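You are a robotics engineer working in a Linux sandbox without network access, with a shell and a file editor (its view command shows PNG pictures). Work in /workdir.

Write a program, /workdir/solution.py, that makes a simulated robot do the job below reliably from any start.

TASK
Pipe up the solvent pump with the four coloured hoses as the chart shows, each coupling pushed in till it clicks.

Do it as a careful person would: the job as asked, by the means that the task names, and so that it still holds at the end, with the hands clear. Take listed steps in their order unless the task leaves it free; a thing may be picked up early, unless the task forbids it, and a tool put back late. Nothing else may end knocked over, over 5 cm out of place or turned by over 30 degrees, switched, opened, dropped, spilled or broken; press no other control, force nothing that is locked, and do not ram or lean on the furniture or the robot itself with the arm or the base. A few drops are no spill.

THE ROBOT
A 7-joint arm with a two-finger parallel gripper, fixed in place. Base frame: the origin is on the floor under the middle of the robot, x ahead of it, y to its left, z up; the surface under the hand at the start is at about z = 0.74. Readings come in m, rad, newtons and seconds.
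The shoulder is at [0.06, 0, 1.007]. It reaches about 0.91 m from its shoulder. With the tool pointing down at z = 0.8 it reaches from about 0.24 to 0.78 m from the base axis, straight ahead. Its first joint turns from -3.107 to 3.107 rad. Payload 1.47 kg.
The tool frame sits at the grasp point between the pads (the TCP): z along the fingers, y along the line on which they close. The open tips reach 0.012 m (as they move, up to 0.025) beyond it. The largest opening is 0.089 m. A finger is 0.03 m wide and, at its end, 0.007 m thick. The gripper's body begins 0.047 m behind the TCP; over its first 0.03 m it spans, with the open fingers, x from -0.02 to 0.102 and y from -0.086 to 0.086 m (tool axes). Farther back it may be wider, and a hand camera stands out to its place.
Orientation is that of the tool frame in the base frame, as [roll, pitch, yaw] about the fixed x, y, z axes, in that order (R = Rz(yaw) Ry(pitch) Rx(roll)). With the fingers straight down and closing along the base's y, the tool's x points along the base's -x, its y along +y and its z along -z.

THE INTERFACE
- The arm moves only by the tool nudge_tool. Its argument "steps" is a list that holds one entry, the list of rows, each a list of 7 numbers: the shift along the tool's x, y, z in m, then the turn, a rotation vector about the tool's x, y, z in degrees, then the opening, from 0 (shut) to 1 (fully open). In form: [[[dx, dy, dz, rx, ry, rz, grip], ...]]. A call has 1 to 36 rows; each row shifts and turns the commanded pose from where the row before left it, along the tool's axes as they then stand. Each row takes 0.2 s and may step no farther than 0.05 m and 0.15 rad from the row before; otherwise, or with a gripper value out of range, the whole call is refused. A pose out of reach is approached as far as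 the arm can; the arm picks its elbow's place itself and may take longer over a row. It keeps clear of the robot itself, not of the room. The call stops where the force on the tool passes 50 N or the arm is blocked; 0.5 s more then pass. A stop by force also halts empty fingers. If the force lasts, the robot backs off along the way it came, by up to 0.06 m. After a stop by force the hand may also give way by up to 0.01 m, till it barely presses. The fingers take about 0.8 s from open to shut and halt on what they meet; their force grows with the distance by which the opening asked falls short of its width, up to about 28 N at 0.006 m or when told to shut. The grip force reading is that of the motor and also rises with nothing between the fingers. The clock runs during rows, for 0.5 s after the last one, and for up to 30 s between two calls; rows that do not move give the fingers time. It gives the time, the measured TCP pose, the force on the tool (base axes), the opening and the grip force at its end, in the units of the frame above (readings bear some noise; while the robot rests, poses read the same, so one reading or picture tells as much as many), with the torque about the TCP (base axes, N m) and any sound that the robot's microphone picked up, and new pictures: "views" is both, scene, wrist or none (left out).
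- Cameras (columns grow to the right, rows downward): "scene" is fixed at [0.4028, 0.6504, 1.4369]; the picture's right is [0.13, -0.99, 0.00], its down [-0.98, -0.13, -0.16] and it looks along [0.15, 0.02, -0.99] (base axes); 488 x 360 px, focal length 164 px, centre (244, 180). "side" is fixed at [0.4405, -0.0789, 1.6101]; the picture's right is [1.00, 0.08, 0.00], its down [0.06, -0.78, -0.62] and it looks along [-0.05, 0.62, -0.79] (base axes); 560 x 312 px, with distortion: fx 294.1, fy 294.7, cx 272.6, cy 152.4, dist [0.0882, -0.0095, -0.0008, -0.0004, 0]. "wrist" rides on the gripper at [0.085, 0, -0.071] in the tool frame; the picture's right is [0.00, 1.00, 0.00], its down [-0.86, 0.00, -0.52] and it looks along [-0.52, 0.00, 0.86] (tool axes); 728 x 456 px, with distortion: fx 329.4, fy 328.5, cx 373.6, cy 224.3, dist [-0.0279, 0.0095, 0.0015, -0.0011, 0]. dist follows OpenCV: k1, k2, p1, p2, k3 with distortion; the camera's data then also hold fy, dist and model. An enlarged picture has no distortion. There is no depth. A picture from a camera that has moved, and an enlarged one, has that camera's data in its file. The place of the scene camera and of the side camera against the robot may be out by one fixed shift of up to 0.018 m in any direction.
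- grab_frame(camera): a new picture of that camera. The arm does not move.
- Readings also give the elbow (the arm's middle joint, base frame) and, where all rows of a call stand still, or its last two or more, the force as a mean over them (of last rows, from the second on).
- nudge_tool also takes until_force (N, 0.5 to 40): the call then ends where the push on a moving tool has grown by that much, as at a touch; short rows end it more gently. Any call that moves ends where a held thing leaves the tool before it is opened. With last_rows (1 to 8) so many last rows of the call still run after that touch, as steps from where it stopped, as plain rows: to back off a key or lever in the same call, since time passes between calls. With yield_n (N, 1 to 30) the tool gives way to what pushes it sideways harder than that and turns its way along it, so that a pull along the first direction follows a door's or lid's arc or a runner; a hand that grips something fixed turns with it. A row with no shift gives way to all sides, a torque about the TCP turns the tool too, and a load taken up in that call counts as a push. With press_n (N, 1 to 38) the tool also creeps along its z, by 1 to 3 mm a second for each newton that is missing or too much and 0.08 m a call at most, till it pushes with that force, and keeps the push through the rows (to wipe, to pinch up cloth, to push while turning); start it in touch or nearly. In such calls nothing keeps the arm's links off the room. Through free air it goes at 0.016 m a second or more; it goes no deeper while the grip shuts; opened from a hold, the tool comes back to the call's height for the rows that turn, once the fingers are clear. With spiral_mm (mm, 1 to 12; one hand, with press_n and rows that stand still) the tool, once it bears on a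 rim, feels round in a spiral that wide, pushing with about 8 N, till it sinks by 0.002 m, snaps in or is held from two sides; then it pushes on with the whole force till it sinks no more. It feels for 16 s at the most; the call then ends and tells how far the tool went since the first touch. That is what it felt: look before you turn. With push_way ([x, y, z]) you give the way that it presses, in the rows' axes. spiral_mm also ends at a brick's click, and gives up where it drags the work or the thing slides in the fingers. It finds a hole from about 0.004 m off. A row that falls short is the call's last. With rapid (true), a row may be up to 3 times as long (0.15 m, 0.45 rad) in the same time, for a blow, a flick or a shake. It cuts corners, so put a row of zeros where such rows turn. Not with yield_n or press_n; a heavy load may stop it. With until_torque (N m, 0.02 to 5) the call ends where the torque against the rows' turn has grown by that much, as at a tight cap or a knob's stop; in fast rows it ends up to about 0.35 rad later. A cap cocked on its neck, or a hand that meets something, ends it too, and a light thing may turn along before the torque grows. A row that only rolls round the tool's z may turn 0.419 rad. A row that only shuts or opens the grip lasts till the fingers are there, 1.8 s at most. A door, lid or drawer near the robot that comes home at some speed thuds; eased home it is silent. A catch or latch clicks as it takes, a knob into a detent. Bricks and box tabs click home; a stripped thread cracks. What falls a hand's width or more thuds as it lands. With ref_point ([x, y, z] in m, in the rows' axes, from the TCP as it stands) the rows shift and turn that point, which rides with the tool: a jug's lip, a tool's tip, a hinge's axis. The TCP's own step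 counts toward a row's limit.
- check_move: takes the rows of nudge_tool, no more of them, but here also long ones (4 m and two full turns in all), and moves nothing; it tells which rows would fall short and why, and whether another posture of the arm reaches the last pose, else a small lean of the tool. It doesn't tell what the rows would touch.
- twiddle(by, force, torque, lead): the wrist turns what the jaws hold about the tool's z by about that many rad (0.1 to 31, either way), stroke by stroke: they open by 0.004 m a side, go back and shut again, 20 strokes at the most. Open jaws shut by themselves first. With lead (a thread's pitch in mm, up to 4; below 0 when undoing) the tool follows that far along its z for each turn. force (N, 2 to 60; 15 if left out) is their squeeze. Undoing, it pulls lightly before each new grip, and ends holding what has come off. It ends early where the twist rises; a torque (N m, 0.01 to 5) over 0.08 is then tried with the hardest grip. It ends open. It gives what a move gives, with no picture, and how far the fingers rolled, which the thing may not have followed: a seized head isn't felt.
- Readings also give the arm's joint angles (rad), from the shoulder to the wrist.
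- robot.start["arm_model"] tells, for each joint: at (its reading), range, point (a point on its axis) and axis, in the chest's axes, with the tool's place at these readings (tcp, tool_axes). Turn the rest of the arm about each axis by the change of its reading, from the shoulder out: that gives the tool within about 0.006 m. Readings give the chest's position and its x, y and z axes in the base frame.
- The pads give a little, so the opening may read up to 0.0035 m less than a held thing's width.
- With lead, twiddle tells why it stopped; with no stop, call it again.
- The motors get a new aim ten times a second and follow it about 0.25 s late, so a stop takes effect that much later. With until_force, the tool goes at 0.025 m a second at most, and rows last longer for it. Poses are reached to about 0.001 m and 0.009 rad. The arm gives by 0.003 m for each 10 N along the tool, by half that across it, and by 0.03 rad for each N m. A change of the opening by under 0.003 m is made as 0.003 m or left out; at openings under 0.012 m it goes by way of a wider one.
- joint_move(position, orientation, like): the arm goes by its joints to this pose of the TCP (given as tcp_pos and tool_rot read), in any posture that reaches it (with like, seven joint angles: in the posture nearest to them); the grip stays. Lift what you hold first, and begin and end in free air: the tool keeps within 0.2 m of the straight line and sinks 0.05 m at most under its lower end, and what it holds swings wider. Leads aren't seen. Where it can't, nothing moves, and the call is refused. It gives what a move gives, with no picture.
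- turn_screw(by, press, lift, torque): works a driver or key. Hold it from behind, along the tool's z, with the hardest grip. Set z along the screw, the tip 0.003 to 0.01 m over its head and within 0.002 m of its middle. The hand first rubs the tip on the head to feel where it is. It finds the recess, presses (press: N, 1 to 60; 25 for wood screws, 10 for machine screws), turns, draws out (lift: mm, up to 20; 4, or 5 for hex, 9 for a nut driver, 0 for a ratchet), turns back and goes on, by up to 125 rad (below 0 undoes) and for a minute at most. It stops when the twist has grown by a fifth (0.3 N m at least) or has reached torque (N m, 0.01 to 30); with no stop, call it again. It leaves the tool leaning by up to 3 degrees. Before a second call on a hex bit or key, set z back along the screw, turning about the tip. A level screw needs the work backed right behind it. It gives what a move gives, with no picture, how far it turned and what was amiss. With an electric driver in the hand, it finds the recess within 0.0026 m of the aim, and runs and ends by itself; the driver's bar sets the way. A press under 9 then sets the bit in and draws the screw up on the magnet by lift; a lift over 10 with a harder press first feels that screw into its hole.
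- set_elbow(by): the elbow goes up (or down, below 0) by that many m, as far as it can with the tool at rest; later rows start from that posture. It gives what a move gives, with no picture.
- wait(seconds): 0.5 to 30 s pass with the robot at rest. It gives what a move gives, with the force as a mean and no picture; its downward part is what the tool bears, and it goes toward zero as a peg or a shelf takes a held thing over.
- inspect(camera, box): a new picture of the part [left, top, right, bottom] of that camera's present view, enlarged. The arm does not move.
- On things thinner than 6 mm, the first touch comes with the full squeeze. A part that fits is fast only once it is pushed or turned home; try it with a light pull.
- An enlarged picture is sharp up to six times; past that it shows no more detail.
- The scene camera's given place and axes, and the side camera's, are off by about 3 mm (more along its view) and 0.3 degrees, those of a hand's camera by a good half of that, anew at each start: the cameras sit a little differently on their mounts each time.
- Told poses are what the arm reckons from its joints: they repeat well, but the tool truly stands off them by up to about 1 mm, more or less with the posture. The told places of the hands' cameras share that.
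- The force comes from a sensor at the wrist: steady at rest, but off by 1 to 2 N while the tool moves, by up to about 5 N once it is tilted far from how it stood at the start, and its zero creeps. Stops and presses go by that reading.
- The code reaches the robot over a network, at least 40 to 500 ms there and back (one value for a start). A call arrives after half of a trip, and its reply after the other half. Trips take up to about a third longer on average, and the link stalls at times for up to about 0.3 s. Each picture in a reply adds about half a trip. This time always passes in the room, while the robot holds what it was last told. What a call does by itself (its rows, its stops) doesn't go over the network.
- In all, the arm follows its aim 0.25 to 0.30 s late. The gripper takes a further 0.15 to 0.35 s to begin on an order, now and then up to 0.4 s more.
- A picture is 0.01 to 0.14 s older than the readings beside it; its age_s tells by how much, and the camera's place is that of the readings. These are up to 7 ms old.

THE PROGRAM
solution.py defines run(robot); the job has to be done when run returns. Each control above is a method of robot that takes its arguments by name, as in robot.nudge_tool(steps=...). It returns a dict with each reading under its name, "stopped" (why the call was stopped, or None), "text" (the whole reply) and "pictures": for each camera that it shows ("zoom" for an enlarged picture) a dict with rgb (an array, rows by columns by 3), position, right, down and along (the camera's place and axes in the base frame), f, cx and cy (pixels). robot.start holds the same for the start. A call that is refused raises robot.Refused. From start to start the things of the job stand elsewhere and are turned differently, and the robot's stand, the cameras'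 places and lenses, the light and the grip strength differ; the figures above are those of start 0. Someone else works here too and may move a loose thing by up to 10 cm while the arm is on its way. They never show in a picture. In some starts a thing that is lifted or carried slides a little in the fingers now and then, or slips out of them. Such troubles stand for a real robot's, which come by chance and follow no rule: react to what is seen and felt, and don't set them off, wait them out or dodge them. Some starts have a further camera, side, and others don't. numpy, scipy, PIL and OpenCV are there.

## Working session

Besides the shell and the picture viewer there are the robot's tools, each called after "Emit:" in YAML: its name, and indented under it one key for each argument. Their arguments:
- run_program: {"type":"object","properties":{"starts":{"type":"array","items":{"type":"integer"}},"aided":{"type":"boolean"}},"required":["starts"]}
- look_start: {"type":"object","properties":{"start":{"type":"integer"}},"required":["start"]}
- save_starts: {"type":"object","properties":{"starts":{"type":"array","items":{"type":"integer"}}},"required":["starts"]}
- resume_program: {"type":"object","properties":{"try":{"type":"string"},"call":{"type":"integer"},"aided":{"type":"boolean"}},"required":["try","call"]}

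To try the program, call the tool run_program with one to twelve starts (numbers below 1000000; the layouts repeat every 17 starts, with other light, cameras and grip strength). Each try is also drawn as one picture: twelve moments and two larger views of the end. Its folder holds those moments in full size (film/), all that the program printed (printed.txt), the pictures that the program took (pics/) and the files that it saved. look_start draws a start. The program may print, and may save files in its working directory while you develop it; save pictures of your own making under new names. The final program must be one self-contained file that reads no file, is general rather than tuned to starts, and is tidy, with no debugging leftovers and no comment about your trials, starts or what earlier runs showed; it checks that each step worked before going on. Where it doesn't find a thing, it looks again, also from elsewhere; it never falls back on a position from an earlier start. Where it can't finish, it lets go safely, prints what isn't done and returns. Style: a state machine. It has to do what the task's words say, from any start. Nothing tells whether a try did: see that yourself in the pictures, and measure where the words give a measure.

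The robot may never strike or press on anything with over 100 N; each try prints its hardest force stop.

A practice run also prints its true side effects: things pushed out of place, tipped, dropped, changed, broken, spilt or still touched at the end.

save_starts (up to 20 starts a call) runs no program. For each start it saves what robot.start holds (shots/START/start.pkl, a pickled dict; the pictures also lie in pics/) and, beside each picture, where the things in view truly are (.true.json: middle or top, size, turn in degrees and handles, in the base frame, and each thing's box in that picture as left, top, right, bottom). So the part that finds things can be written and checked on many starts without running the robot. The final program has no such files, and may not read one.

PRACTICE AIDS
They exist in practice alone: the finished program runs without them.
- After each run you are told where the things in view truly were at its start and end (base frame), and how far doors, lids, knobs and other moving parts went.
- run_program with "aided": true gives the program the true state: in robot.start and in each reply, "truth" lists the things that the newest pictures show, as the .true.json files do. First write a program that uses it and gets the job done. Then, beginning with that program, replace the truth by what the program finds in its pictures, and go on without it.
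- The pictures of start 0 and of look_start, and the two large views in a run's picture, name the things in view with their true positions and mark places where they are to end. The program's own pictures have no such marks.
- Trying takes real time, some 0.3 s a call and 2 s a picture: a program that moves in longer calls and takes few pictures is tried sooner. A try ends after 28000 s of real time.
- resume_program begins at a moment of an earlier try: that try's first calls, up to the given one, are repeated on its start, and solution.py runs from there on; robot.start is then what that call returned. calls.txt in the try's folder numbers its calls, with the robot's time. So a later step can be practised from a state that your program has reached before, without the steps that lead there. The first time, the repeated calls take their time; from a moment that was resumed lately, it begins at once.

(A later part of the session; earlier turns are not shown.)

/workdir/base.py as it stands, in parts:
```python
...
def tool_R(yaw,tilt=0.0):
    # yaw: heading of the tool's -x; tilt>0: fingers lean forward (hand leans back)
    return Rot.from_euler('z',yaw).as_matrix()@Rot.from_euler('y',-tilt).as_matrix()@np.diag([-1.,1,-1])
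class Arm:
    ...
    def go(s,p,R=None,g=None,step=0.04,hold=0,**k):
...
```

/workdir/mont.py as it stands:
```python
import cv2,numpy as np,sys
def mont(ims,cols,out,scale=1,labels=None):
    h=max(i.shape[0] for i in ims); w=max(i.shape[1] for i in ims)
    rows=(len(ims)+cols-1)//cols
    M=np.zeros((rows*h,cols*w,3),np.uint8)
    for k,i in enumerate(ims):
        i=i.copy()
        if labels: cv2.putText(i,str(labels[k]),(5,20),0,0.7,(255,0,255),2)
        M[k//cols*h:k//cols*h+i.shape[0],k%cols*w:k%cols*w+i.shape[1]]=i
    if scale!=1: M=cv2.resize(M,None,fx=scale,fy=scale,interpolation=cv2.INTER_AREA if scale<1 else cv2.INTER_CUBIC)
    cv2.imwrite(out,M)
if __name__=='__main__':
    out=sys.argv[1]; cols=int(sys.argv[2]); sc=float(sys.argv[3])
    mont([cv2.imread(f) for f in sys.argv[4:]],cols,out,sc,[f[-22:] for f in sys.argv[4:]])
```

View /workdir/v/a.png

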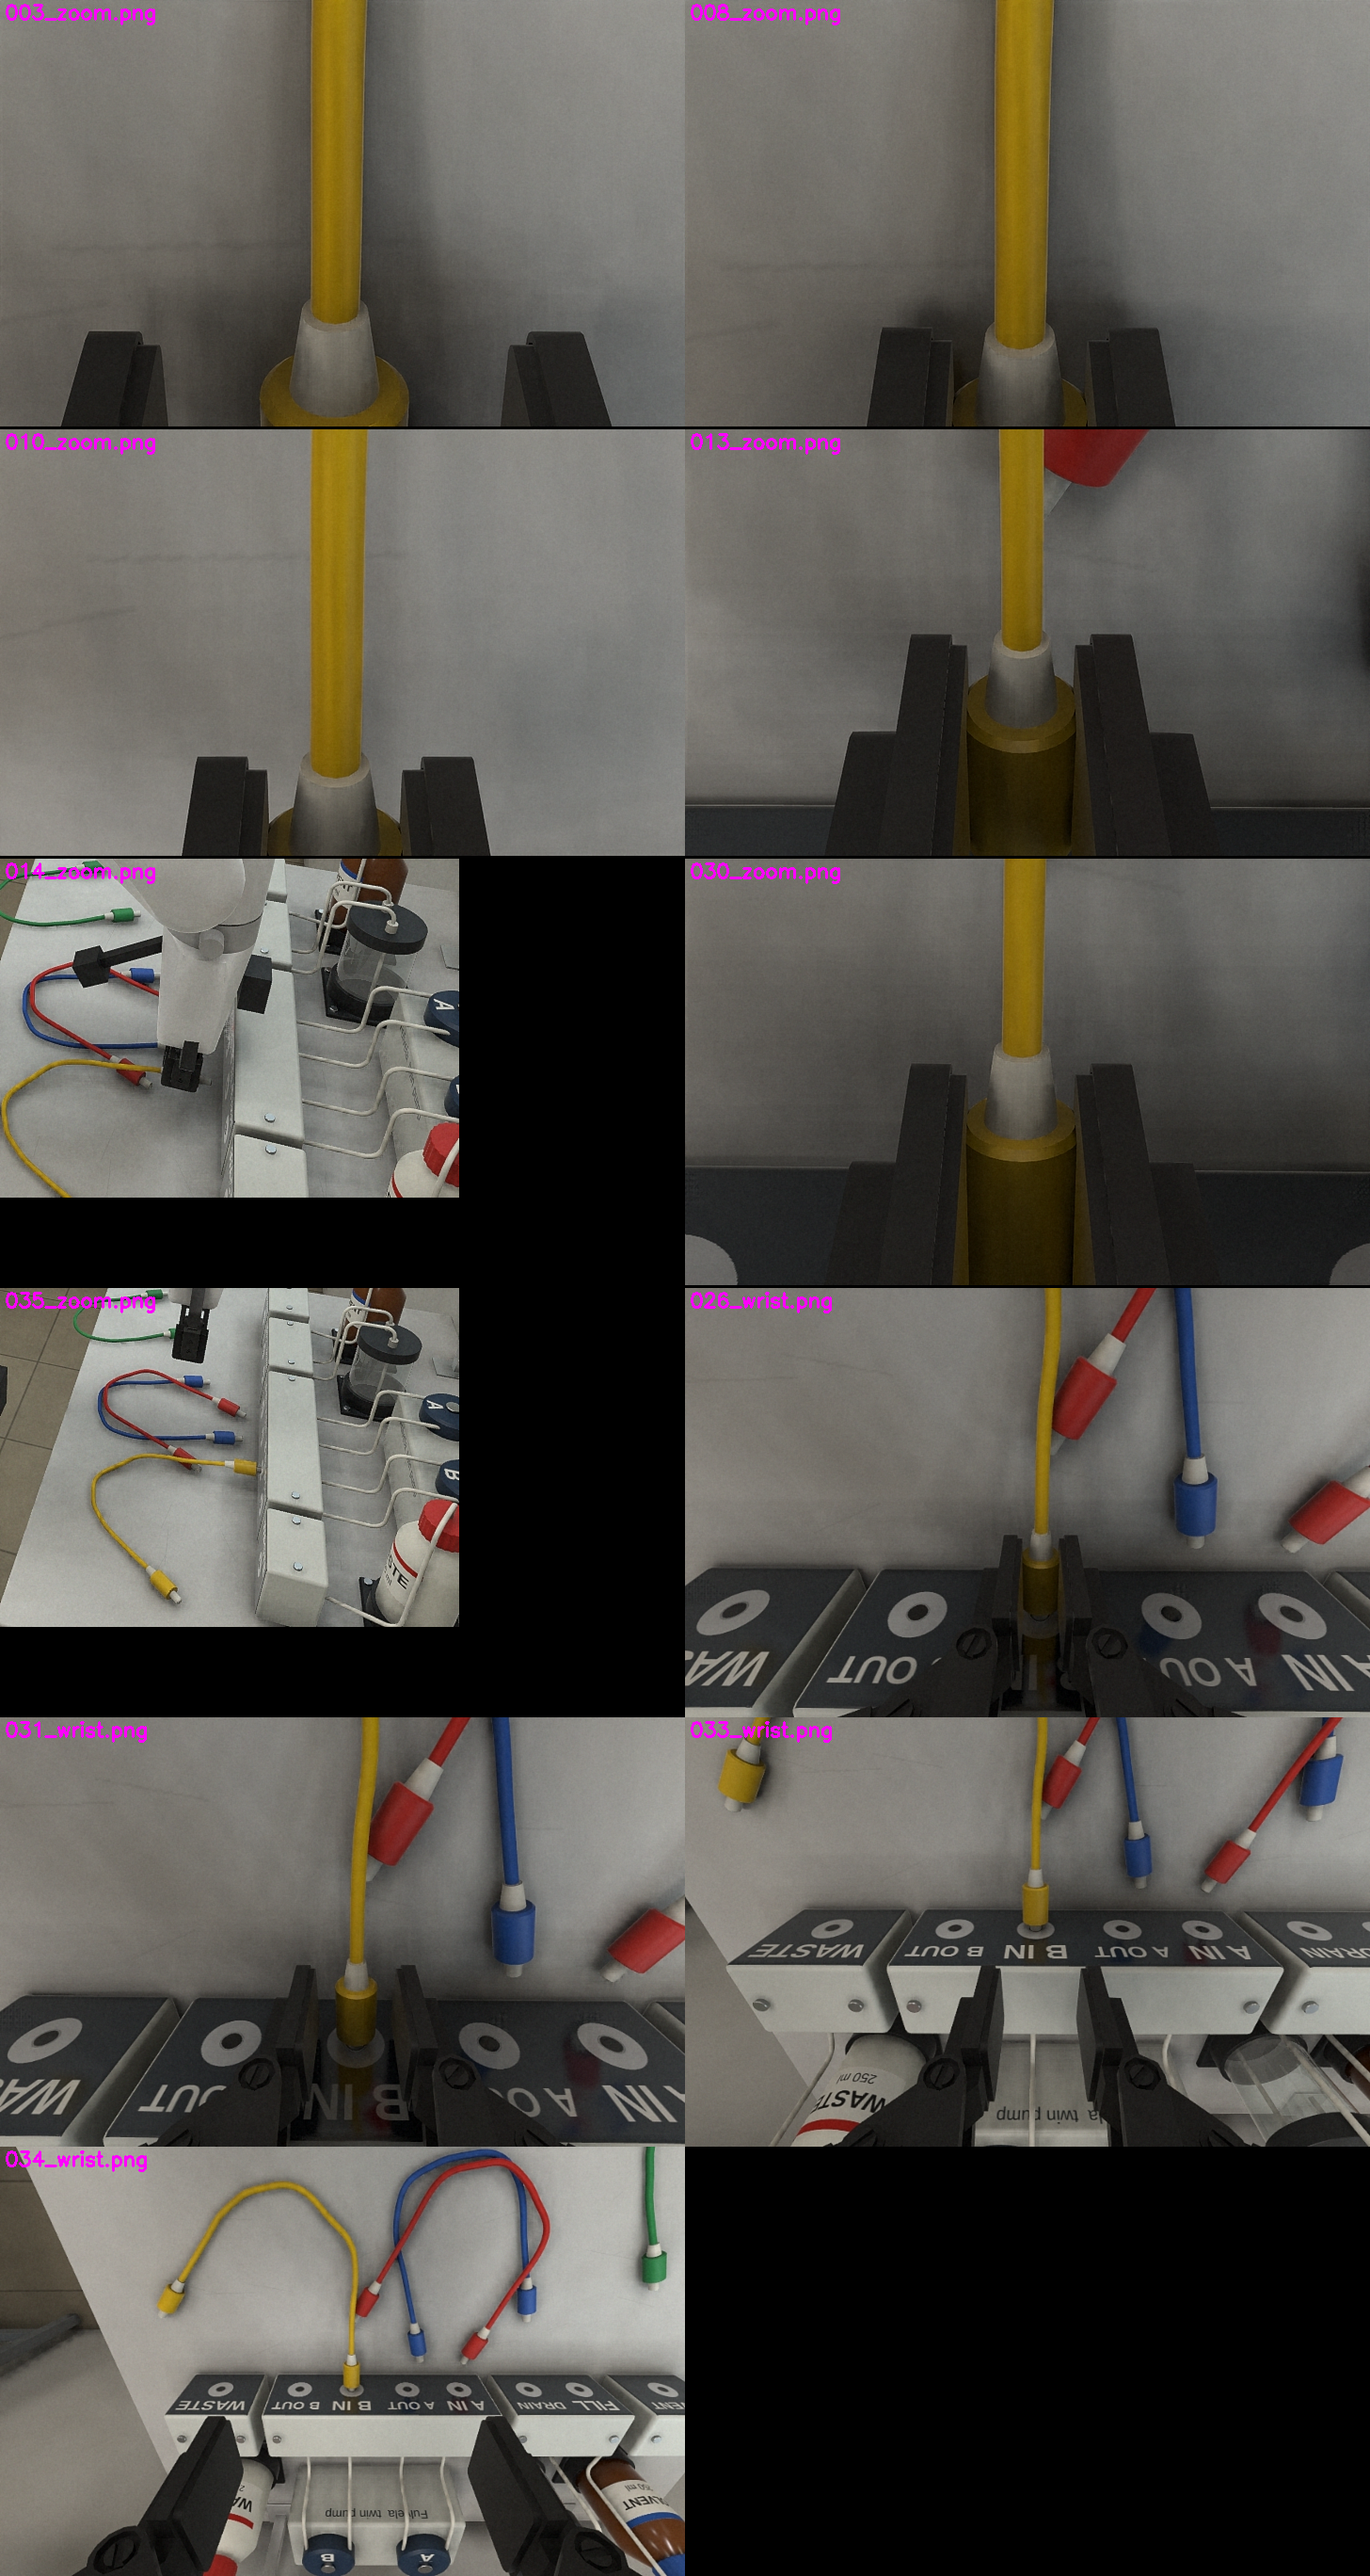

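```bash
cd /workdir; cat base.py > solution.py; cat >> solution.py <<'E'
def brief(tag,r,a=None):
    L=[l for l in r['text'].split('\n') if not l.startswith(('chest','elbow','joint','wrist_force','time'))]
    print(tag,'' if a is None else np.round(a.p,4),'|',' | '.join(L))
def run(robot):
    a=Arm(robot)
    c=np.array([0.432,0.028,0.7475]); h=np.radians(-12); d=np.array([np.cos(h),np.sin(h),0])
    R=tool_R(h)
    g=c-d*0.006
    r=a.go(g+[0,0,0.06],R,g=0.4)
    r=a.go(g+[0,0,0.0195],R,hold=2);brief('low',r,a)
    r=a.go(a.p,g=0);brief('shut',r,a)
    dz=r['tcp_pos'][2]-0.7475
    r=a.go(a.p+[0,0,0.03]);brief('lift',r,a)
    robot.inspect(camera='wrist',box=[290,240,470,360])
    port=np.array([0.5029,0.097,0.769])
    r=a.go(port+[-0.042,0,dz],tool_R(0),views='wrist',hold=2);brief('front',r,a)
    robot.inspect(camera='wrist',box=[290,240,470,360])
    for i in range(22):
        F=np.array(r['mean force'])
        r=a.go(a.p+[0.002,np.clip(F[1]*0.0002,-.001,.001),np.clip(F[2]*0.0002,-.001,.001)],hold=3);brief('push',r,a)
        if r['wrist_force'][0]<-38 or 'click' in r['text']: break
    robot.inspect(camera='wrist',box=[290,240,470,360])
    for i in range(12):
        r=a.go(a.p-[0.002,0,0],hold=3);brief('pull',r,a)
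        if r['wrist_force'][0]>5: break
    r=a.go(a.p+[0.002,0,0],hold=3);brief('relax',r,a)
    r=a.go(a.p,g=0.35,hold=2,views='wrist');brief('open',r,a)
    r=a.go(a.p+[-0.0,0,0.08],views='wrist');brief('up',r,a)
    r=a.go([0.40,0.1,0.95],g=1,views='both');brief('up',r,a)
    robot.inspect(camera='scene',box=[300,220,360,270])
    print([t for t in r['truth'] if 'yellow' in t['name']])
E
```

```text
(no output)
```

Emit:
run_program:
  starts: [1]
  aided: true

```text
start 1: the program ran to its end; ended at 79 s after 47 calls; force stops 0; side effects: none; picture: runs/004_start1/film.png
truly, at the start (base frame, m): green hose middle [0.278, 0.372, 0.743]; green coupling middle [0.336, 0.459, 0.747], turned -64.0 degrees; green coupling middle [0.382, 0.366, 0.747], turned -64.0 degrees; red hose middle [0.356, 0.202, 0.749]; red coupling middle [0.462, 0.22, 0.748], turned -111.0 degrees; red coupling middle [0.416, 0.11, 0.748], turned -119.0 degrees; blue hose middle [0.35, 0.184, 0.743]; blue coupling middle [0.413, 0.26, 0.747], turned -74.0 degrees; blue coupling middle [0.458, 0.162, 0.747], turned -76.0 degrees; yellow hose middle [0.333, -0.004, 0.743]; yellow coupling middle [0.432, 0.028, 0.747], turned -102.0 degrees; yellow coupling middle [0.41, -0.074, 0.747], turned -102.0 degrees
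truly, at the end (base frame, m): green hose middle [0.278, 0.372, 0.743]; green coupling middle [0.336, 0.459, 0.747], turned -64.0 degrees; green coupling middle [0.382, 0.366, 0.747], turned -64.0 degrees; red hose middle [0.356, 0.202, 0.749]; red coupling middle [0.462, 0.22, 0.749], turned -111.0 degrees; red coupling middle [0.417, 0.113, 0.748], turned -116.0 degrees; blue hose middle [0.35, 0.184, 0.743]; blue coupling middle [0.413, 0.26, 0.747], turned -74.0 degrees; blue coupling middle [0.458, 0.162, 0.747], turned -76.0 degrees; yellow hose middle [0.36, 0.041, 0.743]; yellow coupling middle [0.469, 0.093, 0.747], turned -93.0 degrees; yellow coupling middle [0.413, -0.07, 0.747], turned -129.0 degrees; spares carton middle [0.725, -0.21, 0.975], turned -93.0 degrees
ening: 0.0148 | finger_force: 27.2
pull [0.4909 0.0964 0.7958] | tcp_pos: [0.4829, 0.0968, 0.7891] | tool_rot: [-3.14, -0.023, -3.138] | mean force: [-9.24, 1.82, -9.49] | wrist_torque: [0.01, 0.34, 0.05] | opening: 0.0148 | finger_force: 27.6
pull [0.4889 0.0964 0.7958] | tcp_pos: [0.4828, 0.0967, 0.7891] | tool_rot: [-3.14, -0.019, -3.137] | mean force: [-6.9, 2.56, -9.61] | wrist_torque: [-0.01, 0.27, 0.06] | opening: 0.0148 | finger_force: 27.3
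pull [0.4869 0.0964 0.7958] | tcp_pos: [0.4819, 0.0967, 0.79] | tool_rot: [-3.14, -0.016, -3.138] | mean force: [-4.05, 2.69, -8.94] | wrist_torque: [0.0, 0.3, 0.05] | opening: 0.0148 | finger_force: 28.2
pull [0.4849 0.0964 0.7958] | tcp_pos: [0.4807, 0.0965, 0.79] | tool_rot: [3.141, -0.014, -3.138] | mean force: [-3.05, 2.87, -8.94] | wrist_torque: [0.06, 0.27, 0.06] | opening: 0.0148 | finger_force: 27.7
pull [0.4829 0.0964 0.7958] | tcp_pos: [0.4803, 0.0965, 0.7932] | tool_rot: [-3.14, -0.005, 3.141] | mean force: [-4.1, 0.96, -2.61] | wrist_torque: [0.04, 0.12, 0.02] | opening: 0.0148 | finger_force: 28.1
pull [0.4809 0.0964 0.7958] | tcp_pos: [0.4796, 0.0961, 0.7952] | tool_rot: [-3.14, -0.002, -3.141] | mean force: [-2.97, 1.14, -1.45] | wrist_torque: [-0.01, 0.11, 0.02] | opening: 0.0148 | finger_force: 27.1
relax [0.4829 0.0964 0.7958] | tcp_pos: [0.4798, 0.0962, 0.7951] | tool_rot: [-3.14, -0.005, 3.142] | mean force: [-6.1, 0.44, 0.06] | wrist_torque: [-0.03, 0.14, 0.0] | opening: 0.0148 | finger_force: 27.7
open [0.4829 0.0964 0.7958] | tcp_pos: [0.4797, 0.0962, 0.7951] | tool_rot: [-3.14, -0.007, 3.142] | mean force: [-0.13, 0.27, -0.12] | wrist_torque: [-0.05, 0.01, 0.01] | opening: 0.0308 | finger_force: 0.1
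up [0.4829 0.0964 0.8758] | tcp_pos: [0.4829, 0.0965, 0.8752] | tool_rot: [3.141, 0.005, 3.141] | wrist_torque: [0.0, -0.07, 0.01] | opening: 0.0308 | finger_force: 0.1
up [0.4  0.1  0.95] | tcp_pos: [0.3997, 0.0993, 0.9496] | tool_rot: [3.14, 0.0, -3.139] | wrist_torque: [0.0, 0.0, 0.0] | opening: 0.0888 | finger_force: 0.1
[{'name': 'yellow hose', 'centre': [0.36, 0.041, 0.743], 'corners': [[0.348, 0.094, 0.743], [0.32, 0.007, 0.743], [0.397, -0.058, 0.747], [0.448, 0.094, 0.747]], 'top_z': 0.747}, {'name': 'yellow coupling', 'centre': [0.469, 0.093, 0.747], 'size': [0.015, 0.015, 0.045], 'yaw': -93.0, 'tilt': 90, 'foot_top_z': [0.74, 0.755]}, {'name': 'yellow coupling', 'centre': [0.413, -0.07, 0.747], 'size': [0.015, 0.015, 0.045], 'yaw': -129.0, 'tilt': 90, 'foot_top_z': [0.74, 0.755]}]
```

```bash
cd /workdir; cut -c1-260 runs/004_start1/printed.txt; cd runs/004_start1/pics; python3 ../../../mont.py ../../../v/a.png 2 1 *zoom.png $(ls *wrist.png | tail -4)
```

```text
low [0.4261 0.0292 0.767 ] | tcp_pos: [0.4261, 0.0287, 0.7666] | tool_rot: [-3.14, 0.0, 2.931] | mean force: [0.32, -0.41, -0.47] | wrist_torque: [0.02, -0.02, 0.01] | opening: 0.0356 | finger_force: 0.1
shut [0.4261 0.0292 0.767 ] | tcp_pos: [0.426, 0.0287, 0.7666] | tool_rot: [-3.14, 0.0, 2.931] | mean force: [-0.02, -0.07, 0.07] | wrist_torque: [0.01, -0.01, 0.01] | opening: 0.0148 | finger_force: 27.5
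lift [0.4261 0.0292 0.797 ] | tcp_pos: [0.4259, 0.0289, 0.7975] | tool_rot: [3.141, 0.002, 2.931] | wrist_torque: [-0.01, -0.06, 0.01] | opening: 0.0148 | finger_force: 1.6
front [0.4609 0.097  0.7881] | tcp_pos: [0.4607, 0.0971, 0.7875] | tool_rot: [-3.137, -0.002, 3.14] | mean force: [0.43, 0.01, -0.54] | wrist_torque: [-0.01, 0.03, 0.01] | opening: 0.0148 | finger_force: 28.3
push [0.4629 0.097  0.788 ] | tcp_pos: [0.4626, 0.0968, 0.7874] | tool_rot: [-3.137, -0.002, 3.14] | mean force: [0.15, 0.14, -0.18] | wrist_torque: [-0.05, 0.01, 0.01] | opening: 0.0148 | finger_force: 27.7
push [0.4649 0.097  0.788 ] | tcp_pos: [0.4646, 0.0972, 0.7875] | tool_rot: [-3.137, -0.002, 3.14] | mean force: [-0.22, 0.02, -0.02] | wrist_torque: [-0.02, -0.02, 0.01] | opening: 0.0148 | finger_force: 28.3
push [0.4669 0.097  0.788 ] | tcp_pos: [0.4668, 0.097, 0.7875] | tool_rot: [-3.137, -0.002, 3.14] | mean force: [0.1, -0.2, 0.15] | wrist_torque: [0.02, 0.04, 0.0] | opening: 0.0148 | finger_force: 28.4
push [0.4689 0.097  0.788 ] | tcp_pos: [0.469, 0.0966, 0.7873] | tool_rot: [-3.137, -0.002, 3.14] | mean force: [-0.04, 0.08, 0.29] | wrist_torque: [-0.05, -0.04, 0.01] | opening: 0.0148 | finger_force: 27.7
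push [0.4709 0.097  0.788 ] | tcp_pos: [0.4711, 0.0974, 0.7882] | tool_rot: [-3.137, -0.002, 3.14] | mean force: [-0.3, 0.09, 0.23] | wrist_torque: [-0.01, -0.04, 0.01] | opening: 0.0148 | finger_force: 27.7
push [0.4729 0.097  0.7881] | tcp_pos: [0.4714, 0.0971, 0.7882] | tool_rot: [-3.139, -0.003, 3.14] | mean force: [-2.63, 0.7, 1.28] | wrist_torque: [-0.02, -0.04, 0.03] | opening: 0.0148 | finger_force: 28.3
push [0.4749 0.0972 0.7883] | tcp_pos: [0.4715, 0.0972, 0.7883] | tool_rot: [-3.134, -0.009, 3.14] | mean force: [-7.22, -0.29, 4.29] | wrist_torque: [-0.02, 0.01, 0.0] | opening: 0.0148 | finger_force: 27.7
push [0.4769 0.0971 0.7892] | tcp_pos: [0.4715, 0.0973, 0.7886] | tool_rot: [-3.134, -0.014, -3.141] | mean force: [-10.47, -0.18, 4.0] | wrist_torque: [-0.04, 0.13, 0.0] | opening: 0.0148 | finger_force: 28.2
push [0.4789 0.0971 0.79  ] | tcp_pos: [0.4716, 0.0971, 0.7885] | tool_rot: [-3.136, -0.014, -3.14] | mean force: [-14.81, -0.39, 5.58] | wrist_torque: [-0.01, 0.18, 0.0] | opening: 0.0148 | finger_force: 28.2
push [0.4809 0.097  0.791 ] | tcp_pos: [0.4718, 0.0972, 0.7887] | tool_rot: [-3.136, -0.017, -3.14] | mean force: [-16.01, -0.86, 4.59] | wrist_torque: [-0.03, 0.24, -0.02] | opening: 0.0148 | finger_force: 28.2
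push [0.4829 0.0968 0.7919] | tcp_pos: [0.4722, 0.0973, 0.789] | tool_rot: [-3.136, -0.025, -3.138] | mean force: [-19.37, -0.64, 4.3] | wrist_torque: [-0.04, 0.36, -0.02] | opening: 0.0148 | finger_force: 28.0
push [0.4849 0.0967 0.7928] | tcp_pos: [0.4755, 0.0969, 0.789] | tool_rot: [-3.137, -0.021, -3.138] | mean force: [-20.78, -0.26, 3.81] | wrist_torque: [-0.04, 0.24, -0.01] | opening: 0.0148 | finger_force: 27.6
push [0.4869 0.0966 0.7935] | tcp_pos: [0.4757, 0.0969, 0.789] | tool_rot: [-3.136, -0.026, -3.138] | mean force: [-19.78, -0.7, 1.94] | wrist_torque: [-0.04, 0.29, -0.02] | opening: 0.0148 | finger_force: 28.0
push [0.4889 0.0965 0.7939] | tcp_pos: [0.476, 0.0969, 0.789] | tool_rot: [-3.136, -0.029, -3.136] | mean force: [-21.04, 0.05, 0.47] | wrist_torque: [0.01, 0.33, 0.0] | opening: 0.0148 | finger_force: 27.5
push [0.4909 0.0965 0.794 ] | tcp_pos: [0.4768, 0.0971, 0.7893] | tool_rot: [-3.135, -0.035, -3.138] | mean force: [-24.62, -1.36, 1.92] | wrist_torque: [-0.05, 0.38, -0.03] | opening: 0.0148 | finger_force: 28.3
push [0.4929 0.0962 0.7944] | tcp_pos: [0.4781, 0.0969, 0.7887] | tool_rot: [-3.137, -0.036, -3.136] | mean force: [-25.86, -0.67, 2.16] | wrist_torque: [-0.03, 0.43, -0.02] | opening: 0.0148 | finger_force: 27.8
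push [0.4949 0.0961 0.7948] | tcp_pos: [0.4794, 0.097, 0.7885] | tool_rot: [-3.136, -0.04, -3.136] | mean force: [-26.82, -0.34, 1.36] | wrist_torque: [-0.03, 0.52, 0.0] | opening: 0.0148 | finger_force: 27.8
push [0.4969 0.096  0.7951] | tcp_pos: [0.4804, 0.0969, 0.7885] | tool_rot: [-3.137, -0.04, -3.135] | mean force: [-26.89, 1.14, 1.14] | wrist_torque: [-0.04, 0.5, 0.03] | opening: 0.0148 | finger_force: 28.2
push [0.4989 0.0963 0.7953] | tcp_pos: [0.4824, 0.0967, 0.7885] | tool_rot: [-3.136, -0.042, -3.135] | mean force: [-26.78, 0.81, -0.65] | wrist_torque: [-0.03, 0.56, 0.03] | opening: 0.0148 | finger_force: 27.8
push [0.5009 0.0964 0.7952] | tcp_pos: [0.4835, 0.0968, 0.7886] | tool_rot: [-3.138, -0.04, -3.136] | mean force: [-28.7, 0.38, 0.17] | wrist_torque: [0.03, 0.43, -0.02] | opening: 0.0148 | finger_force: 27.7
push [0.5029 0.0965 0.7952] | tcp_pos: [0.4835, 0.0969, 0.7886] | tool_rot: [-3.136, -0.04, -3.136] | mean force: [-33.46, -0.74, 2.65] | wrist_torque: [0.08, 0.36, -0.08] | opening: 0.0148 | finger_force: 27.6
push [0.5049 0.0964 0.7958] | tcp_pos: [0.4835, 0.0969, 0.7886] | tool_rot: [-3.136, -0.04, -3.138] | mean force: [-38.64, -1.03, 5.2] | wrist_torque: [0.1, 0.25, -0.14] | opening: 0.0148 | finger_force: 28.6
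pull [0.5029 0.0964 0.7958] | tcp_pos: [0.4836, 0.0969, 0.7886] | tool_rot: [-3.136, -0.04, -3.138] | mean force: [-35.93, -1.51, 3.95] | wrist_torque: [0.06, 0.28, -0.12] | opening: 0.0148 | finger_force: 28.1
pull [0.5009 0.0964 0.7958] | tcp_pos: [0.4835, 0.0969, 0.7886] | tool_rot: [-3.136, -0.04, -3.138] | mean force: [-30.78, -1.19, 1.35] | wrist_torque: [0.06, 0.38, -0.08] | opening: 0.0148 | finger_force: 28.1
pull [0.4989 0.0964 0.7958] | tcp_pos: [0.4835, 0.0969, 0.7886] | tool_rot: [-3.136, -0.038, -3.136] | mean force: [-26.12, 0.38, -1.14] | wrist_torque: [0.03, 0.47, -0.02] | opening: 0.0148 | finger_force: 28.3
pull [0.4969 0.0964 0.7958] | tcp_pos: [0.4835, 0.0969, 0.7886] | tool_rot: [-3.136, -0.038, -3.136] | mean force: [-20.93, 0.72, -3.61] | wrist_torque: [-0.01, 0.51, 0.02] | opening: 0.0148 | finger_force: 27.8
pull [0.4949 0.0964 0.7958] | tcp_pos: [0.4834, 0.0969, 0.7886] | tool_rot: [-3.136, -0.033, -3.137] | mean force: [-16.53, 0.71, -5.91] | wrist_torque: [-0.02, 0.46, 0.02] | opening: 0.0148 | finger_force: 27.7
pull [0.4929 0.0964 0.7958] | tcp_pos: [0.4832, 0.0968, 0.7888] | tool_rot: [-3.138, -0.028, -3.137] | mean force: [-12.85, 1.8, -8.19] | wrist_torque: [-0.01, 0.39, 0.04] | opening: 0.0148 | finger_force: 27.2
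pull [0.4909 0.0964 0.7958] | tcp_pos: [0.4829, 0.0968, 0.7891] | tool_rot: [-3.14, -0.023, -3.138] | mean force: [-9.24, 1.82, -9.49] | wrist_torque: [0.01, 0.34, 0.05] | opening: 0.0148 | finger_force: 27.6
pull [0.4889 0.0964 0.7958] | tcp_pos: [0.4828, 0.0967, 0.7891] | tool_rot: [-3.14, -0.019, -3.137] | mean force: [-6.9, 2.56, -9.61] | wrist_torque: [-0.01, 0.27, 0.06] | opening: 0.0148 | finger_force: 27.3
pull [0.4869 0.0964 0.7958] | tcp_pos: [0.4819, 0.0967, 0.79] | tool_rot: [-3.14, -0.016, -3.138] | mean force: [-4.05, 2.69, -8.94] | wrist_torque: [0.0, 0.3, 0.05] | opening: 0.0148 | finger_force: 28.2
pull [0.4849 0.0964 0.7958] | tcp_pos: [0.4807, 0.0965, 0.79] | tool_rot: [3.141, -0.014, -3.138] | mean force: [-3.05, 2.87, -8.94] | wrist_torque: [0.06, 0.27, 0.06] | opening: 0.0148 | finger_force: 27.7
pull [0.4829 0.0964 0.7958] | tcp_pos: [0.4803, 0.0965, 0.7932] | tool_rot: [-3.14, -0.005, 3.141] | mean force: [-4.1, 0.96, -2.61] | wrist_torque: [0.04, 0.12, 0.02] | opening: 0.0148 | finger_force: 28.1
pull [0.4809 0.0964 0.7958] | tcp_pos: [0.4796, 0.0961, 0.7952] | tool_rot: [-3.14, -0.002, -3.141] | mean force: [-2.97, 1.14, -1.45] | wrist_torque: [-0.01, 0.11, 0.02] | opening: 0.0148 | finger_force: 27.1
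relax [0.4829 0.0964 0.7958] | tcp_pos: [0.4798, 0.0962, 0.7951] | tool_rot: [-3.14, -0.005, 3.142] | mean force: [-6.1, 0.44, 0.06] | wrist_torque: [-0.03, 0.14, 0.0] | opening: 0.0148 | finger_force: 27.7
open [0.4829 0.0964 0.7958] | tcp_pos: [0.4797, 0.0962, 0.7951] | tool_rot: [-3.14, -0.007, 3.142] | mean force: [-0.13, 0.27, -0.12] | wrist_torque: [-0.05, 0.01, 0.01] | opening: 0.0308 | finger_force: 0.1
up [0.4829 0.0964 0.8758] | tcp_pos: [0.4829, 0.0965, 0.8752] | tool_rot: [3.141, 0.005, 3.141] | wrist_torque: [0.0, -0.07, 0.01] | opening: 0.0308 | finger_force: 0.1
up [0.4  0.1  0.95] | tcp_pos: [0.3997, 0.0993, 0.9496] | tool_rot: [3.14, 0.0, -3.139] | wrist_torque: [0.0, 0.0, 0.0] | opening: 0.0888 | finger_force: 0.1
[{'name': 'yellow hose', 'centre': [0.36, 0.041, 0.743], 'corners': [[0.348, 0.094, 0.743], [0.32, 0.007, 0.743], [0.397, -0.058, 0.747], [0.448, 0.094, 0.747]], 'top_z': 0.747}, {'name': 'yellow coupling', 'centre': [0.469, 0.093, 0.747], 'size': [0.015, 0.01
```

View /workdir/v/a.png

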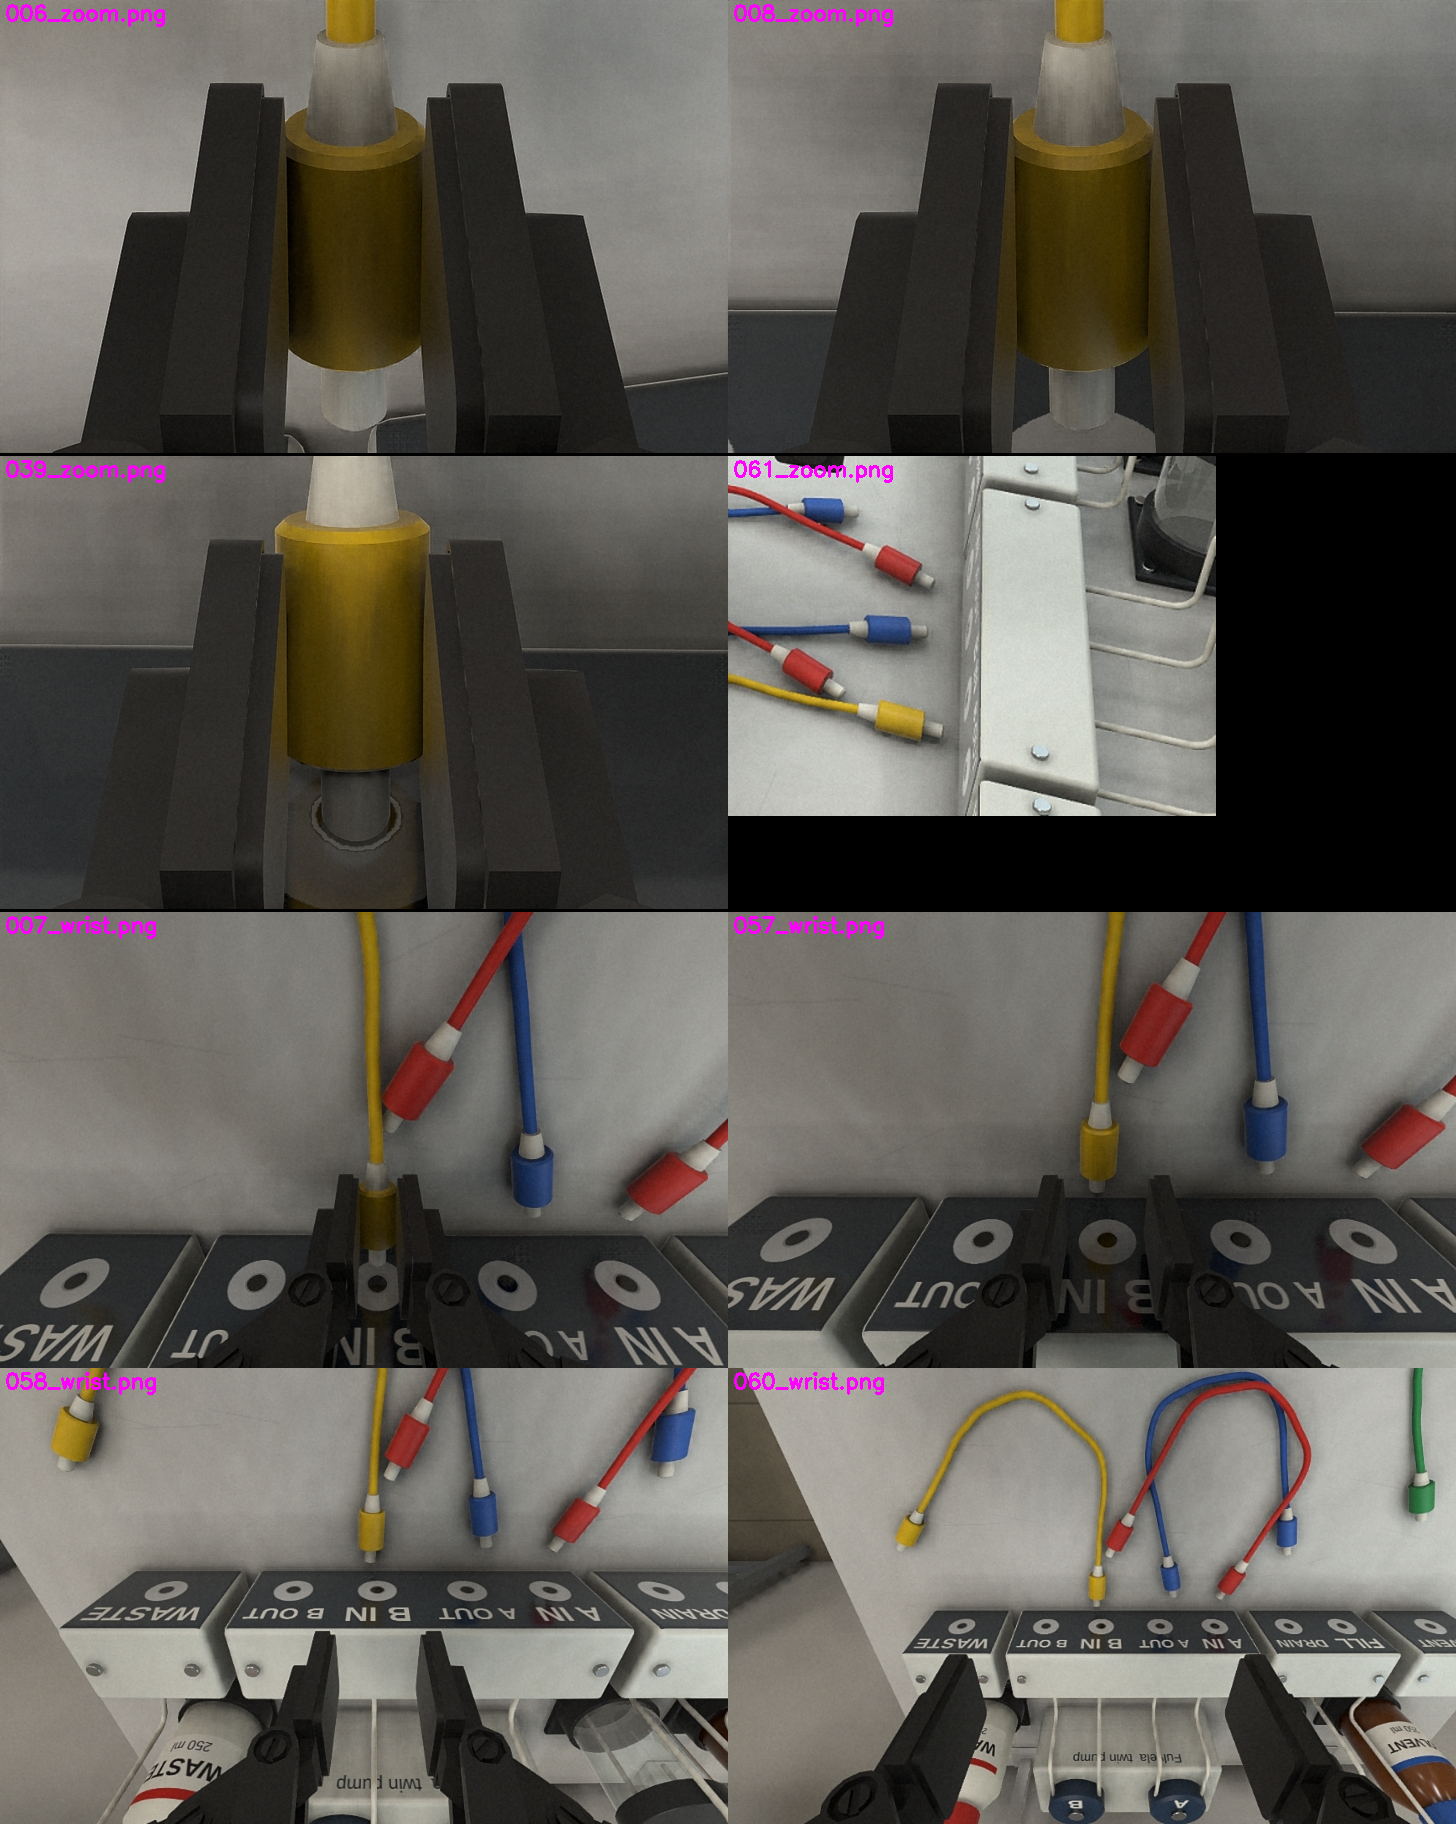

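```bash
cd /workdir; cat base.py > solution.py; cat >> solution.py <<'E'
def brief(tag,r,a=None):
    L=[l for l in r['text'].split('\n') if not l.startswith(('chest','elbow','joint','wrist_force','time','opening','finger','stopped in'))]
    print(tag,'' if a is None else np.round(a.p,4),'|',' | '.join(L))
def run(robot):
    a=Arm(robot)
    c=np.array([0.432,0.028,0.7475]); h=np.radians(-12); d=np.array([np.cos(h),np.sin(h),0])
    R=tool_R(h)
    g=c-d*0.006
    r=a.go(g+[0,0,0.06],R,g=0.4)
    r=a.go(g+[0,0,0.0185],R,hold=2);brief('low',r,a)
    r=a.go(a.p,g=0);brief('shut',r,a)
    dz=r['tcp_pos'][2]-0.7475
    r=a.go(a.p+[0,0,0.03]);brief('lift',r,a)
    port=np.array([0.500,0.097,0.770])
    for oy,oz in [(0,z) for z in (-6,-4,-3,-2,-1,0,1,2,3,4,6)]+[(y,0) for y in (-4,-3,-2,-1,1,2,3,4)]:
        p=port+[-0.034,oy*.001,dz+oz*.001]
        r=a.go(p,tool_R(0),hold=2);p0=r['tcp_pos']
        r=a.go(p+[0.009,0,0],step=0.001,hold=3);brief(f'{oy} {oz} {p0}',r)
        r=a.go(p)
E
```

```text
(no output)
```

Emit:
run_program:
  starts: [1]
  aided: true

```text
start 1: the program ran to its end; ended at 125 s after 61 calls; force stops 0; side effects: sl yellow a is still touched; picture: runs/005_start1/film.png
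truly, at the start (base frame, m): green hose middle [0.278, 0.372, 0.743]; green coupling middle [0.336, 0.459, 0.747], turned -64.0 degrees; green coupling middle [0.382, 0.366, 0.747], turned -64.0 degrees; red hose middle [0.356, 0.202, 0.749]; red coupling middle [0.462, 0.22, 0.748], turned -111.0 degrees; red coupling middle [0.416, 0.11, 0.748], turned -119.0 degrees; blue hose middle [0.35, 0.184, 0.743]; blue coupling middle [0.413, 0.26, 0.747], turned -74.0 degrees; blue coupling middle [0.458, 0.162, 0.747], turned -76.0 degrees; yellow hose middle [0.333, -0.004, 0.743]; yellow coupling middle [0.432, 0.028, 0.747], turned -102.0 degrees; yellow coupling middle [0.41, -0.074, 0.747], turned -102.0 degrees
truly, at the end (base frame, m): green hose middle [0.278, 0.372, 0.743]; green coupling middle [0.336, 0.459, 0.747], turned -64.0 degrees; green coupling middle [0.382, 0.366, 0.747], turned -64.0 degrees; red hose middle [0.356, 0.202, 0.749]; red coupling middle [0.462, 0.22, 0.748], turned -111.0 degrees; red coupling middle [0.416, 0.11, 0.748], turned -119.0 degrees; blue hose middle [0.35, 0.184, 0.743]; blue coupling middle [0.413, 0.26, 0.747], turned -74.0 degrees; blue coupling middle [0.458, 0.162, 0.747], turned -76.0 degrees; yellow hose middle [0.363, 0.044, 0.75]; yellow coupling middle [0.472, 0.101, 0.769], turned -90.0 degrees; yellow coupling middle [0.413, -0.071, 0.747], turned -131.0 degrees; spares carton middle [0.725, -0.21, 0.975], turned -93.0 degrees
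3.138, -0.004, 3.14] | mean force: [-8.29, -1.26, 6.51] | wrist_torque: [0.01, -0.09, -0.03]
0 0 [0.4658, 0.0965, 0.7877]  | tcp_pos: [0.4729, 0.097, 0.7881] | tool_rot: [-3.138, -0.003, 3.141] | mean force: [-4.25, 0.0, 2.52] | wrist_torque: [-0.01, -0.03, 0.0]
0 1 [0.4658, 0.0972, 0.7886]  | tcp_pos: [0.4731, 0.0969, 0.7883] | tool_rot: [-3.14, -0.005, 3.141] | mean force: [-2.75, 0.48, -0.65] | wrist_torque: [-0.02, 0.04, 0.01]
0 2 [0.466, 0.0972, 0.7901]  | tcp_pos: [0.473, 0.0968, 0.7882] | tool_rot: [-3.139, -0.005, 3.141] | mean force: [-2.98, 1.08, -1.63] | wrist_torque: [-0.05, 0.08, 0.03]
0 3 [0.4661, 0.0972, 0.7907]  | tcp_pos: [0.4727, 0.097, 0.7888] | tool_rot: [-3.139, -0.011, 3.14] | mean force: [-3.41, 0.38, -3.01] | wrist_torque: [-0.02, 0.14, 0.0]
0 4 [0.4661, 0.097, 0.7918]  | tcp_pos: [0.4715, 0.0974, 0.7912] | tool_rot: [-3.138, -0.009, 3.14] | mean force: [-5.56, -0.5, 1.13] | wrist_torque: [0.01, 0.08, -0.01]
0 6 [0.4662, 0.0965, 0.7936]  | tcp_pos: [0.4714, 0.0969, 0.7933] | tool_rot: [-3.138, -0.009, 3.141] | mean force: [-6.08, -0.25, 1.46] | wrist_torque: [-0.02, 0.01, 0.0]
-4 0 [0.4658, 0.093, 0.7881]  | tcp_pos: [0.4715, 0.0932, 0.7869] | tool_rot: [-3.138, -0.007, -3.142] | mean force: [-6.85, -0.56, 1.8] | wrist_torque: [-0.02, 0.0, -0.02]
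-3 0 [0.4656, 0.0935, 0.7881]  | tcp_pos: [0.4714, 0.094, 0.7867] | tool_rot: [-3.138, -0.007, 3.14] | mean force: [-6.39, -0.15, 1.45] | wrist_torque: [-0.05, 0.05, -0.02]
-2 0 [0.4661, 0.0942, 0.7874]  | tcp_pos: [0.4713, 0.095, 0.7865] | tool_rot: [-3.138, -0.009, -3.142] | mean force: [-5.91, 0.05, 1.61] | wrist_torque: [-0.05, 0.07, -0.02]
-1 0 [0.4656, 0.0955, 0.7874]  | tcp_pos: [0.473, 0.0967, 0.7882] | tool_rot: [-3.142, -0.004, -3.14] | mean force: [-4.1, 1.72, 2.07] | wrist_torque: [-0.02, -0.05, 0.05]
1 0 [0.4661, 0.0976, 0.7879]  | tcp_pos: [0.4721, 0.0972, 0.7881] | tool_rot: [-3.136, -0.005, 3.138] | mean force: [-6.81, -2.29, 4.22] | wrist_torque: [-0.06, -0.02, -0.05]
2 0 [0.4659, 0.0984, 0.7882]  | tcp_pos: [0.4719, 0.0975, 0.7878] | tool_rot: [-3.136, -0.005, 3.136] | mean force: [-6.87, -2.35, 4.55] | wrist_torque: [-0.05, 0.0, -0.08]
3 0 [0.4658, 0.0994, 0.7884]  | tcp_pos: [0.4714, 0.1, 0.7864] | tool_rot: [-3.138, -0.007, -3.141] | mean force: [-6.41, -0.23, 1.52] | wrist_torque: [0.02, 0.04, 0.01]
4 0 [0.4664, 0.101, 0.7872]  | tcp_pos: [0.4716, 0.1006, 0.7871] | tool_rot: [-3.138, -0.009, -3.142] | mean force: [-5.32, 0.46, 0.53] | wrist_torque: [-0.06, 0.12, 0.01]
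```

```bash
cd /workdir; cut -c1-260 runs/005_start1/printed.txt
```

```text
low [0.4261 0.0292 0.766 ] | tcp_pos: [0.426, 0.0287, 0.7656] | tool_rot: [3.14, 0.002, 2.932] | mean force: [0.45, -0.53, -0.53] | wrist_torque: [0.04, 0.04, 0.0]
shut [0.4261 0.0292 0.766 ] | tcp_pos: [0.4258, 0.0287, 0.7656] | tool_rot: [3.14, 0.0, 2.932] | mean force: [0.16, -0.26, 0.03] | wrist_torque: [0.05, 0.02, 0.0]
lift [0.4261 0.0292 0.796 ] | tcp_pos: [0.4258, 0.0293, 0.7955] | tool_rot: [3.14, 0.002, 2.932] | wrist_torque: [0.01, 0.05, 0.02]
0 -6 [0.4657, 0.0965, 0.7813]  | tcp_pos: [0.4712, 0.0969, 0.7809] | tool_rot: [-3.138, -0.007, -3.142] | mean force: [-6.4, -0.25, 1.78] | wrist_torque: [-0.03, 0.08, 0.01]
0 -4 [0.4662, 0.0968, 0.7836]  | tcp_pos: [0.4714, 0.0967, 0.7836] | tool_rot: [-3.138, -0.007, -3.142] | mean force: [-6.04, -0.01, 1.19] | wrist_torque: [-0.01, 0.08, 0.02]
0 -3 [0.4662, 0.0962, 0.7846]  | tcp_pos: [0.4713, 0.097, 0.7842] | tool_rot: [-3.138, -0.009, -3.142] | mean force: [-5.84, -0.77, 0.81] | wrist_torque: [0.0, 0.12, 0.01]
0 -2 [0.4662, 0.0969, 0.7857]  | tcp_pos: [0.4714, 0.0966, 0.7854] | tool_rot: [-3.138, -0.009, -3.142] | mean force: [-5.87, -0.55, 1.0] | wrist_torque: [0.03, 0.08, 0.0]
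0 -1 [0.4659, 0.0969, 0.7863]  | tcp_pos: [0.4723, 0.0971, 0.7878] | tool_rot: [-3.138, -0.004, 3.14] | mean force: [-8.29, -1.26, 6.51] | wrist_torque: [0.01, -0.09, -0.03]
0 0 [0.4658, 0.0965, 0.7877]  | tcp_pos: [0.4729, 0.097, 0.7881] | tool_rot: [-3.138, -0.003, 3.141] | mean force: [-4.25, 0.0, 2.52] | wrist_torque: [-0.01, -0.03, 0.0]
0 1 [0.4658, 0.0972, 0.7886]  | tcp_pos: [0.4731, 0.0969, 0.7883] | tool_rot: [-3.14, -0.005, 3.141] | mean force: [-2.75, 0.48, -0.65] | wrist_torque: [-0.02, 0.04, 0.01]
0 2 [0.466, 0.0972, 0.7901]  | tcp_pos: [0.473, 0.0968, 0.7882] | tool_rot: [-3.139, -0.005, 3.141] | mean force: [-2.98, 1.08, -1.63] | wrist_torque: [-0.05, 0.08, 0.03]
0 3 [0.4661, 0.0972, 0.7907]  | tcp_pos: [0.4727, 0.097, 0.7888] | tool_rot: [-3.139, -0.011, 3.14] | mean force: [-3.41, 0.38, -3.01] | wrist_torque: [-0.02, 0.14, 0.0]
0 4 [0.4661, 0.097, 0.7918]  | tcp_pos: [0.4715, 0.0974, 0.7912] | tool_rot: [-3.138, -0.009, 3.14] | mean force: [-5.56, -0.5, 1.13] | wrist_torque: [0.01, 0.08, -0.01]
0 6 [0.4662, 0.0965, 0.7936]  | tcp_pos: [0.4714, 0.0969, 0.7933] | tool_rot: [-3.138, -0.009, 3.141] | mean force: [-6.08, -0.25, 1.46] | wrist_torque: [-0.02, 0.01, 0.0]
-4 0 [0.4658, 0.093, 0.7881]  | tcp_pos: [0.4715, 0.0932, 0.7869] | tool_rot: [-3.138, -0.007, -3.142] | mean force: [-6.85, -0.56, 1.8] | wrist_torque: [-0.02, 0.0, -0.02]
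-3 0 [0.4656, 0.0935, 0.7881]  | tcp_pos: [0.4714, 0.094, 0.7867] | tool_rot: [-3.138, -0.007, 3.14] | mean force: [-6.39, -0.15, 1.45] | wrist_torque: [-0.05, 0.05, -0.02]
-2 0 [0.4661, 0.0942, 0.7874]  | tcp_pos: [0.4713, 0.095, 0.7865] | tool_rot: [-3.138, -0.009, -3.142] | mean force: [-5.91, 0.05, 1.61] | wrist_torque: [-0.05, 0.07, -0.02]
-1 0 [0.4656, 0.0955, 0.7874]  | tcp_pos: [0.473, 0.0967, 0.7882] | tool_rot: [-3.142, -0.004, -3.14] | mean force: [-4.1, 1.72, 2.07] | wrist_torque: [-0.02, -0.05, 0.05]
1 0 [0.4661, 0.0976, 0.7879]  | tcp_pos: [0.4721, 0.0972, 0.7881] | tool_rot: [-3.136, -0.005, 3.138] | mean force: [-6.81, -2.29, 4.22] | wrist_torque: [-0.06, -0.02, -0.05]
2 0 [0.4659, 0.0984, 0.7882]  | tcp_pos: [0.4719, 0.0975, 0.7878] | tool_rot: [-3.136, -0.005, 3.136] | mean force: [-6.87, -2.35, 4.55] | wrist_torque: [-0.05, 0.0, -0.08]
3 0 [0.4658, 0.0994, 0.7884]  | tcp_pos: [0.4714, 0.1, 0.7864] | tool_rot: [-3.138, -0.007, -3.141] | mean force: [-6.41, -0.23, 1.52] | wrist_torque: [0.02, 0.04, 0.01]
4 0 [0.4664, 0.101, 0.7872]  | tcp_pos: [0.4716, 0.1006, 0.7871] | tool_rot: [-3.138, -0.009, -3.142] | mean force: [-5.32, 0.46, 0.53] | wrist_torque: [-0.06, 0.12, 0.01]
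```

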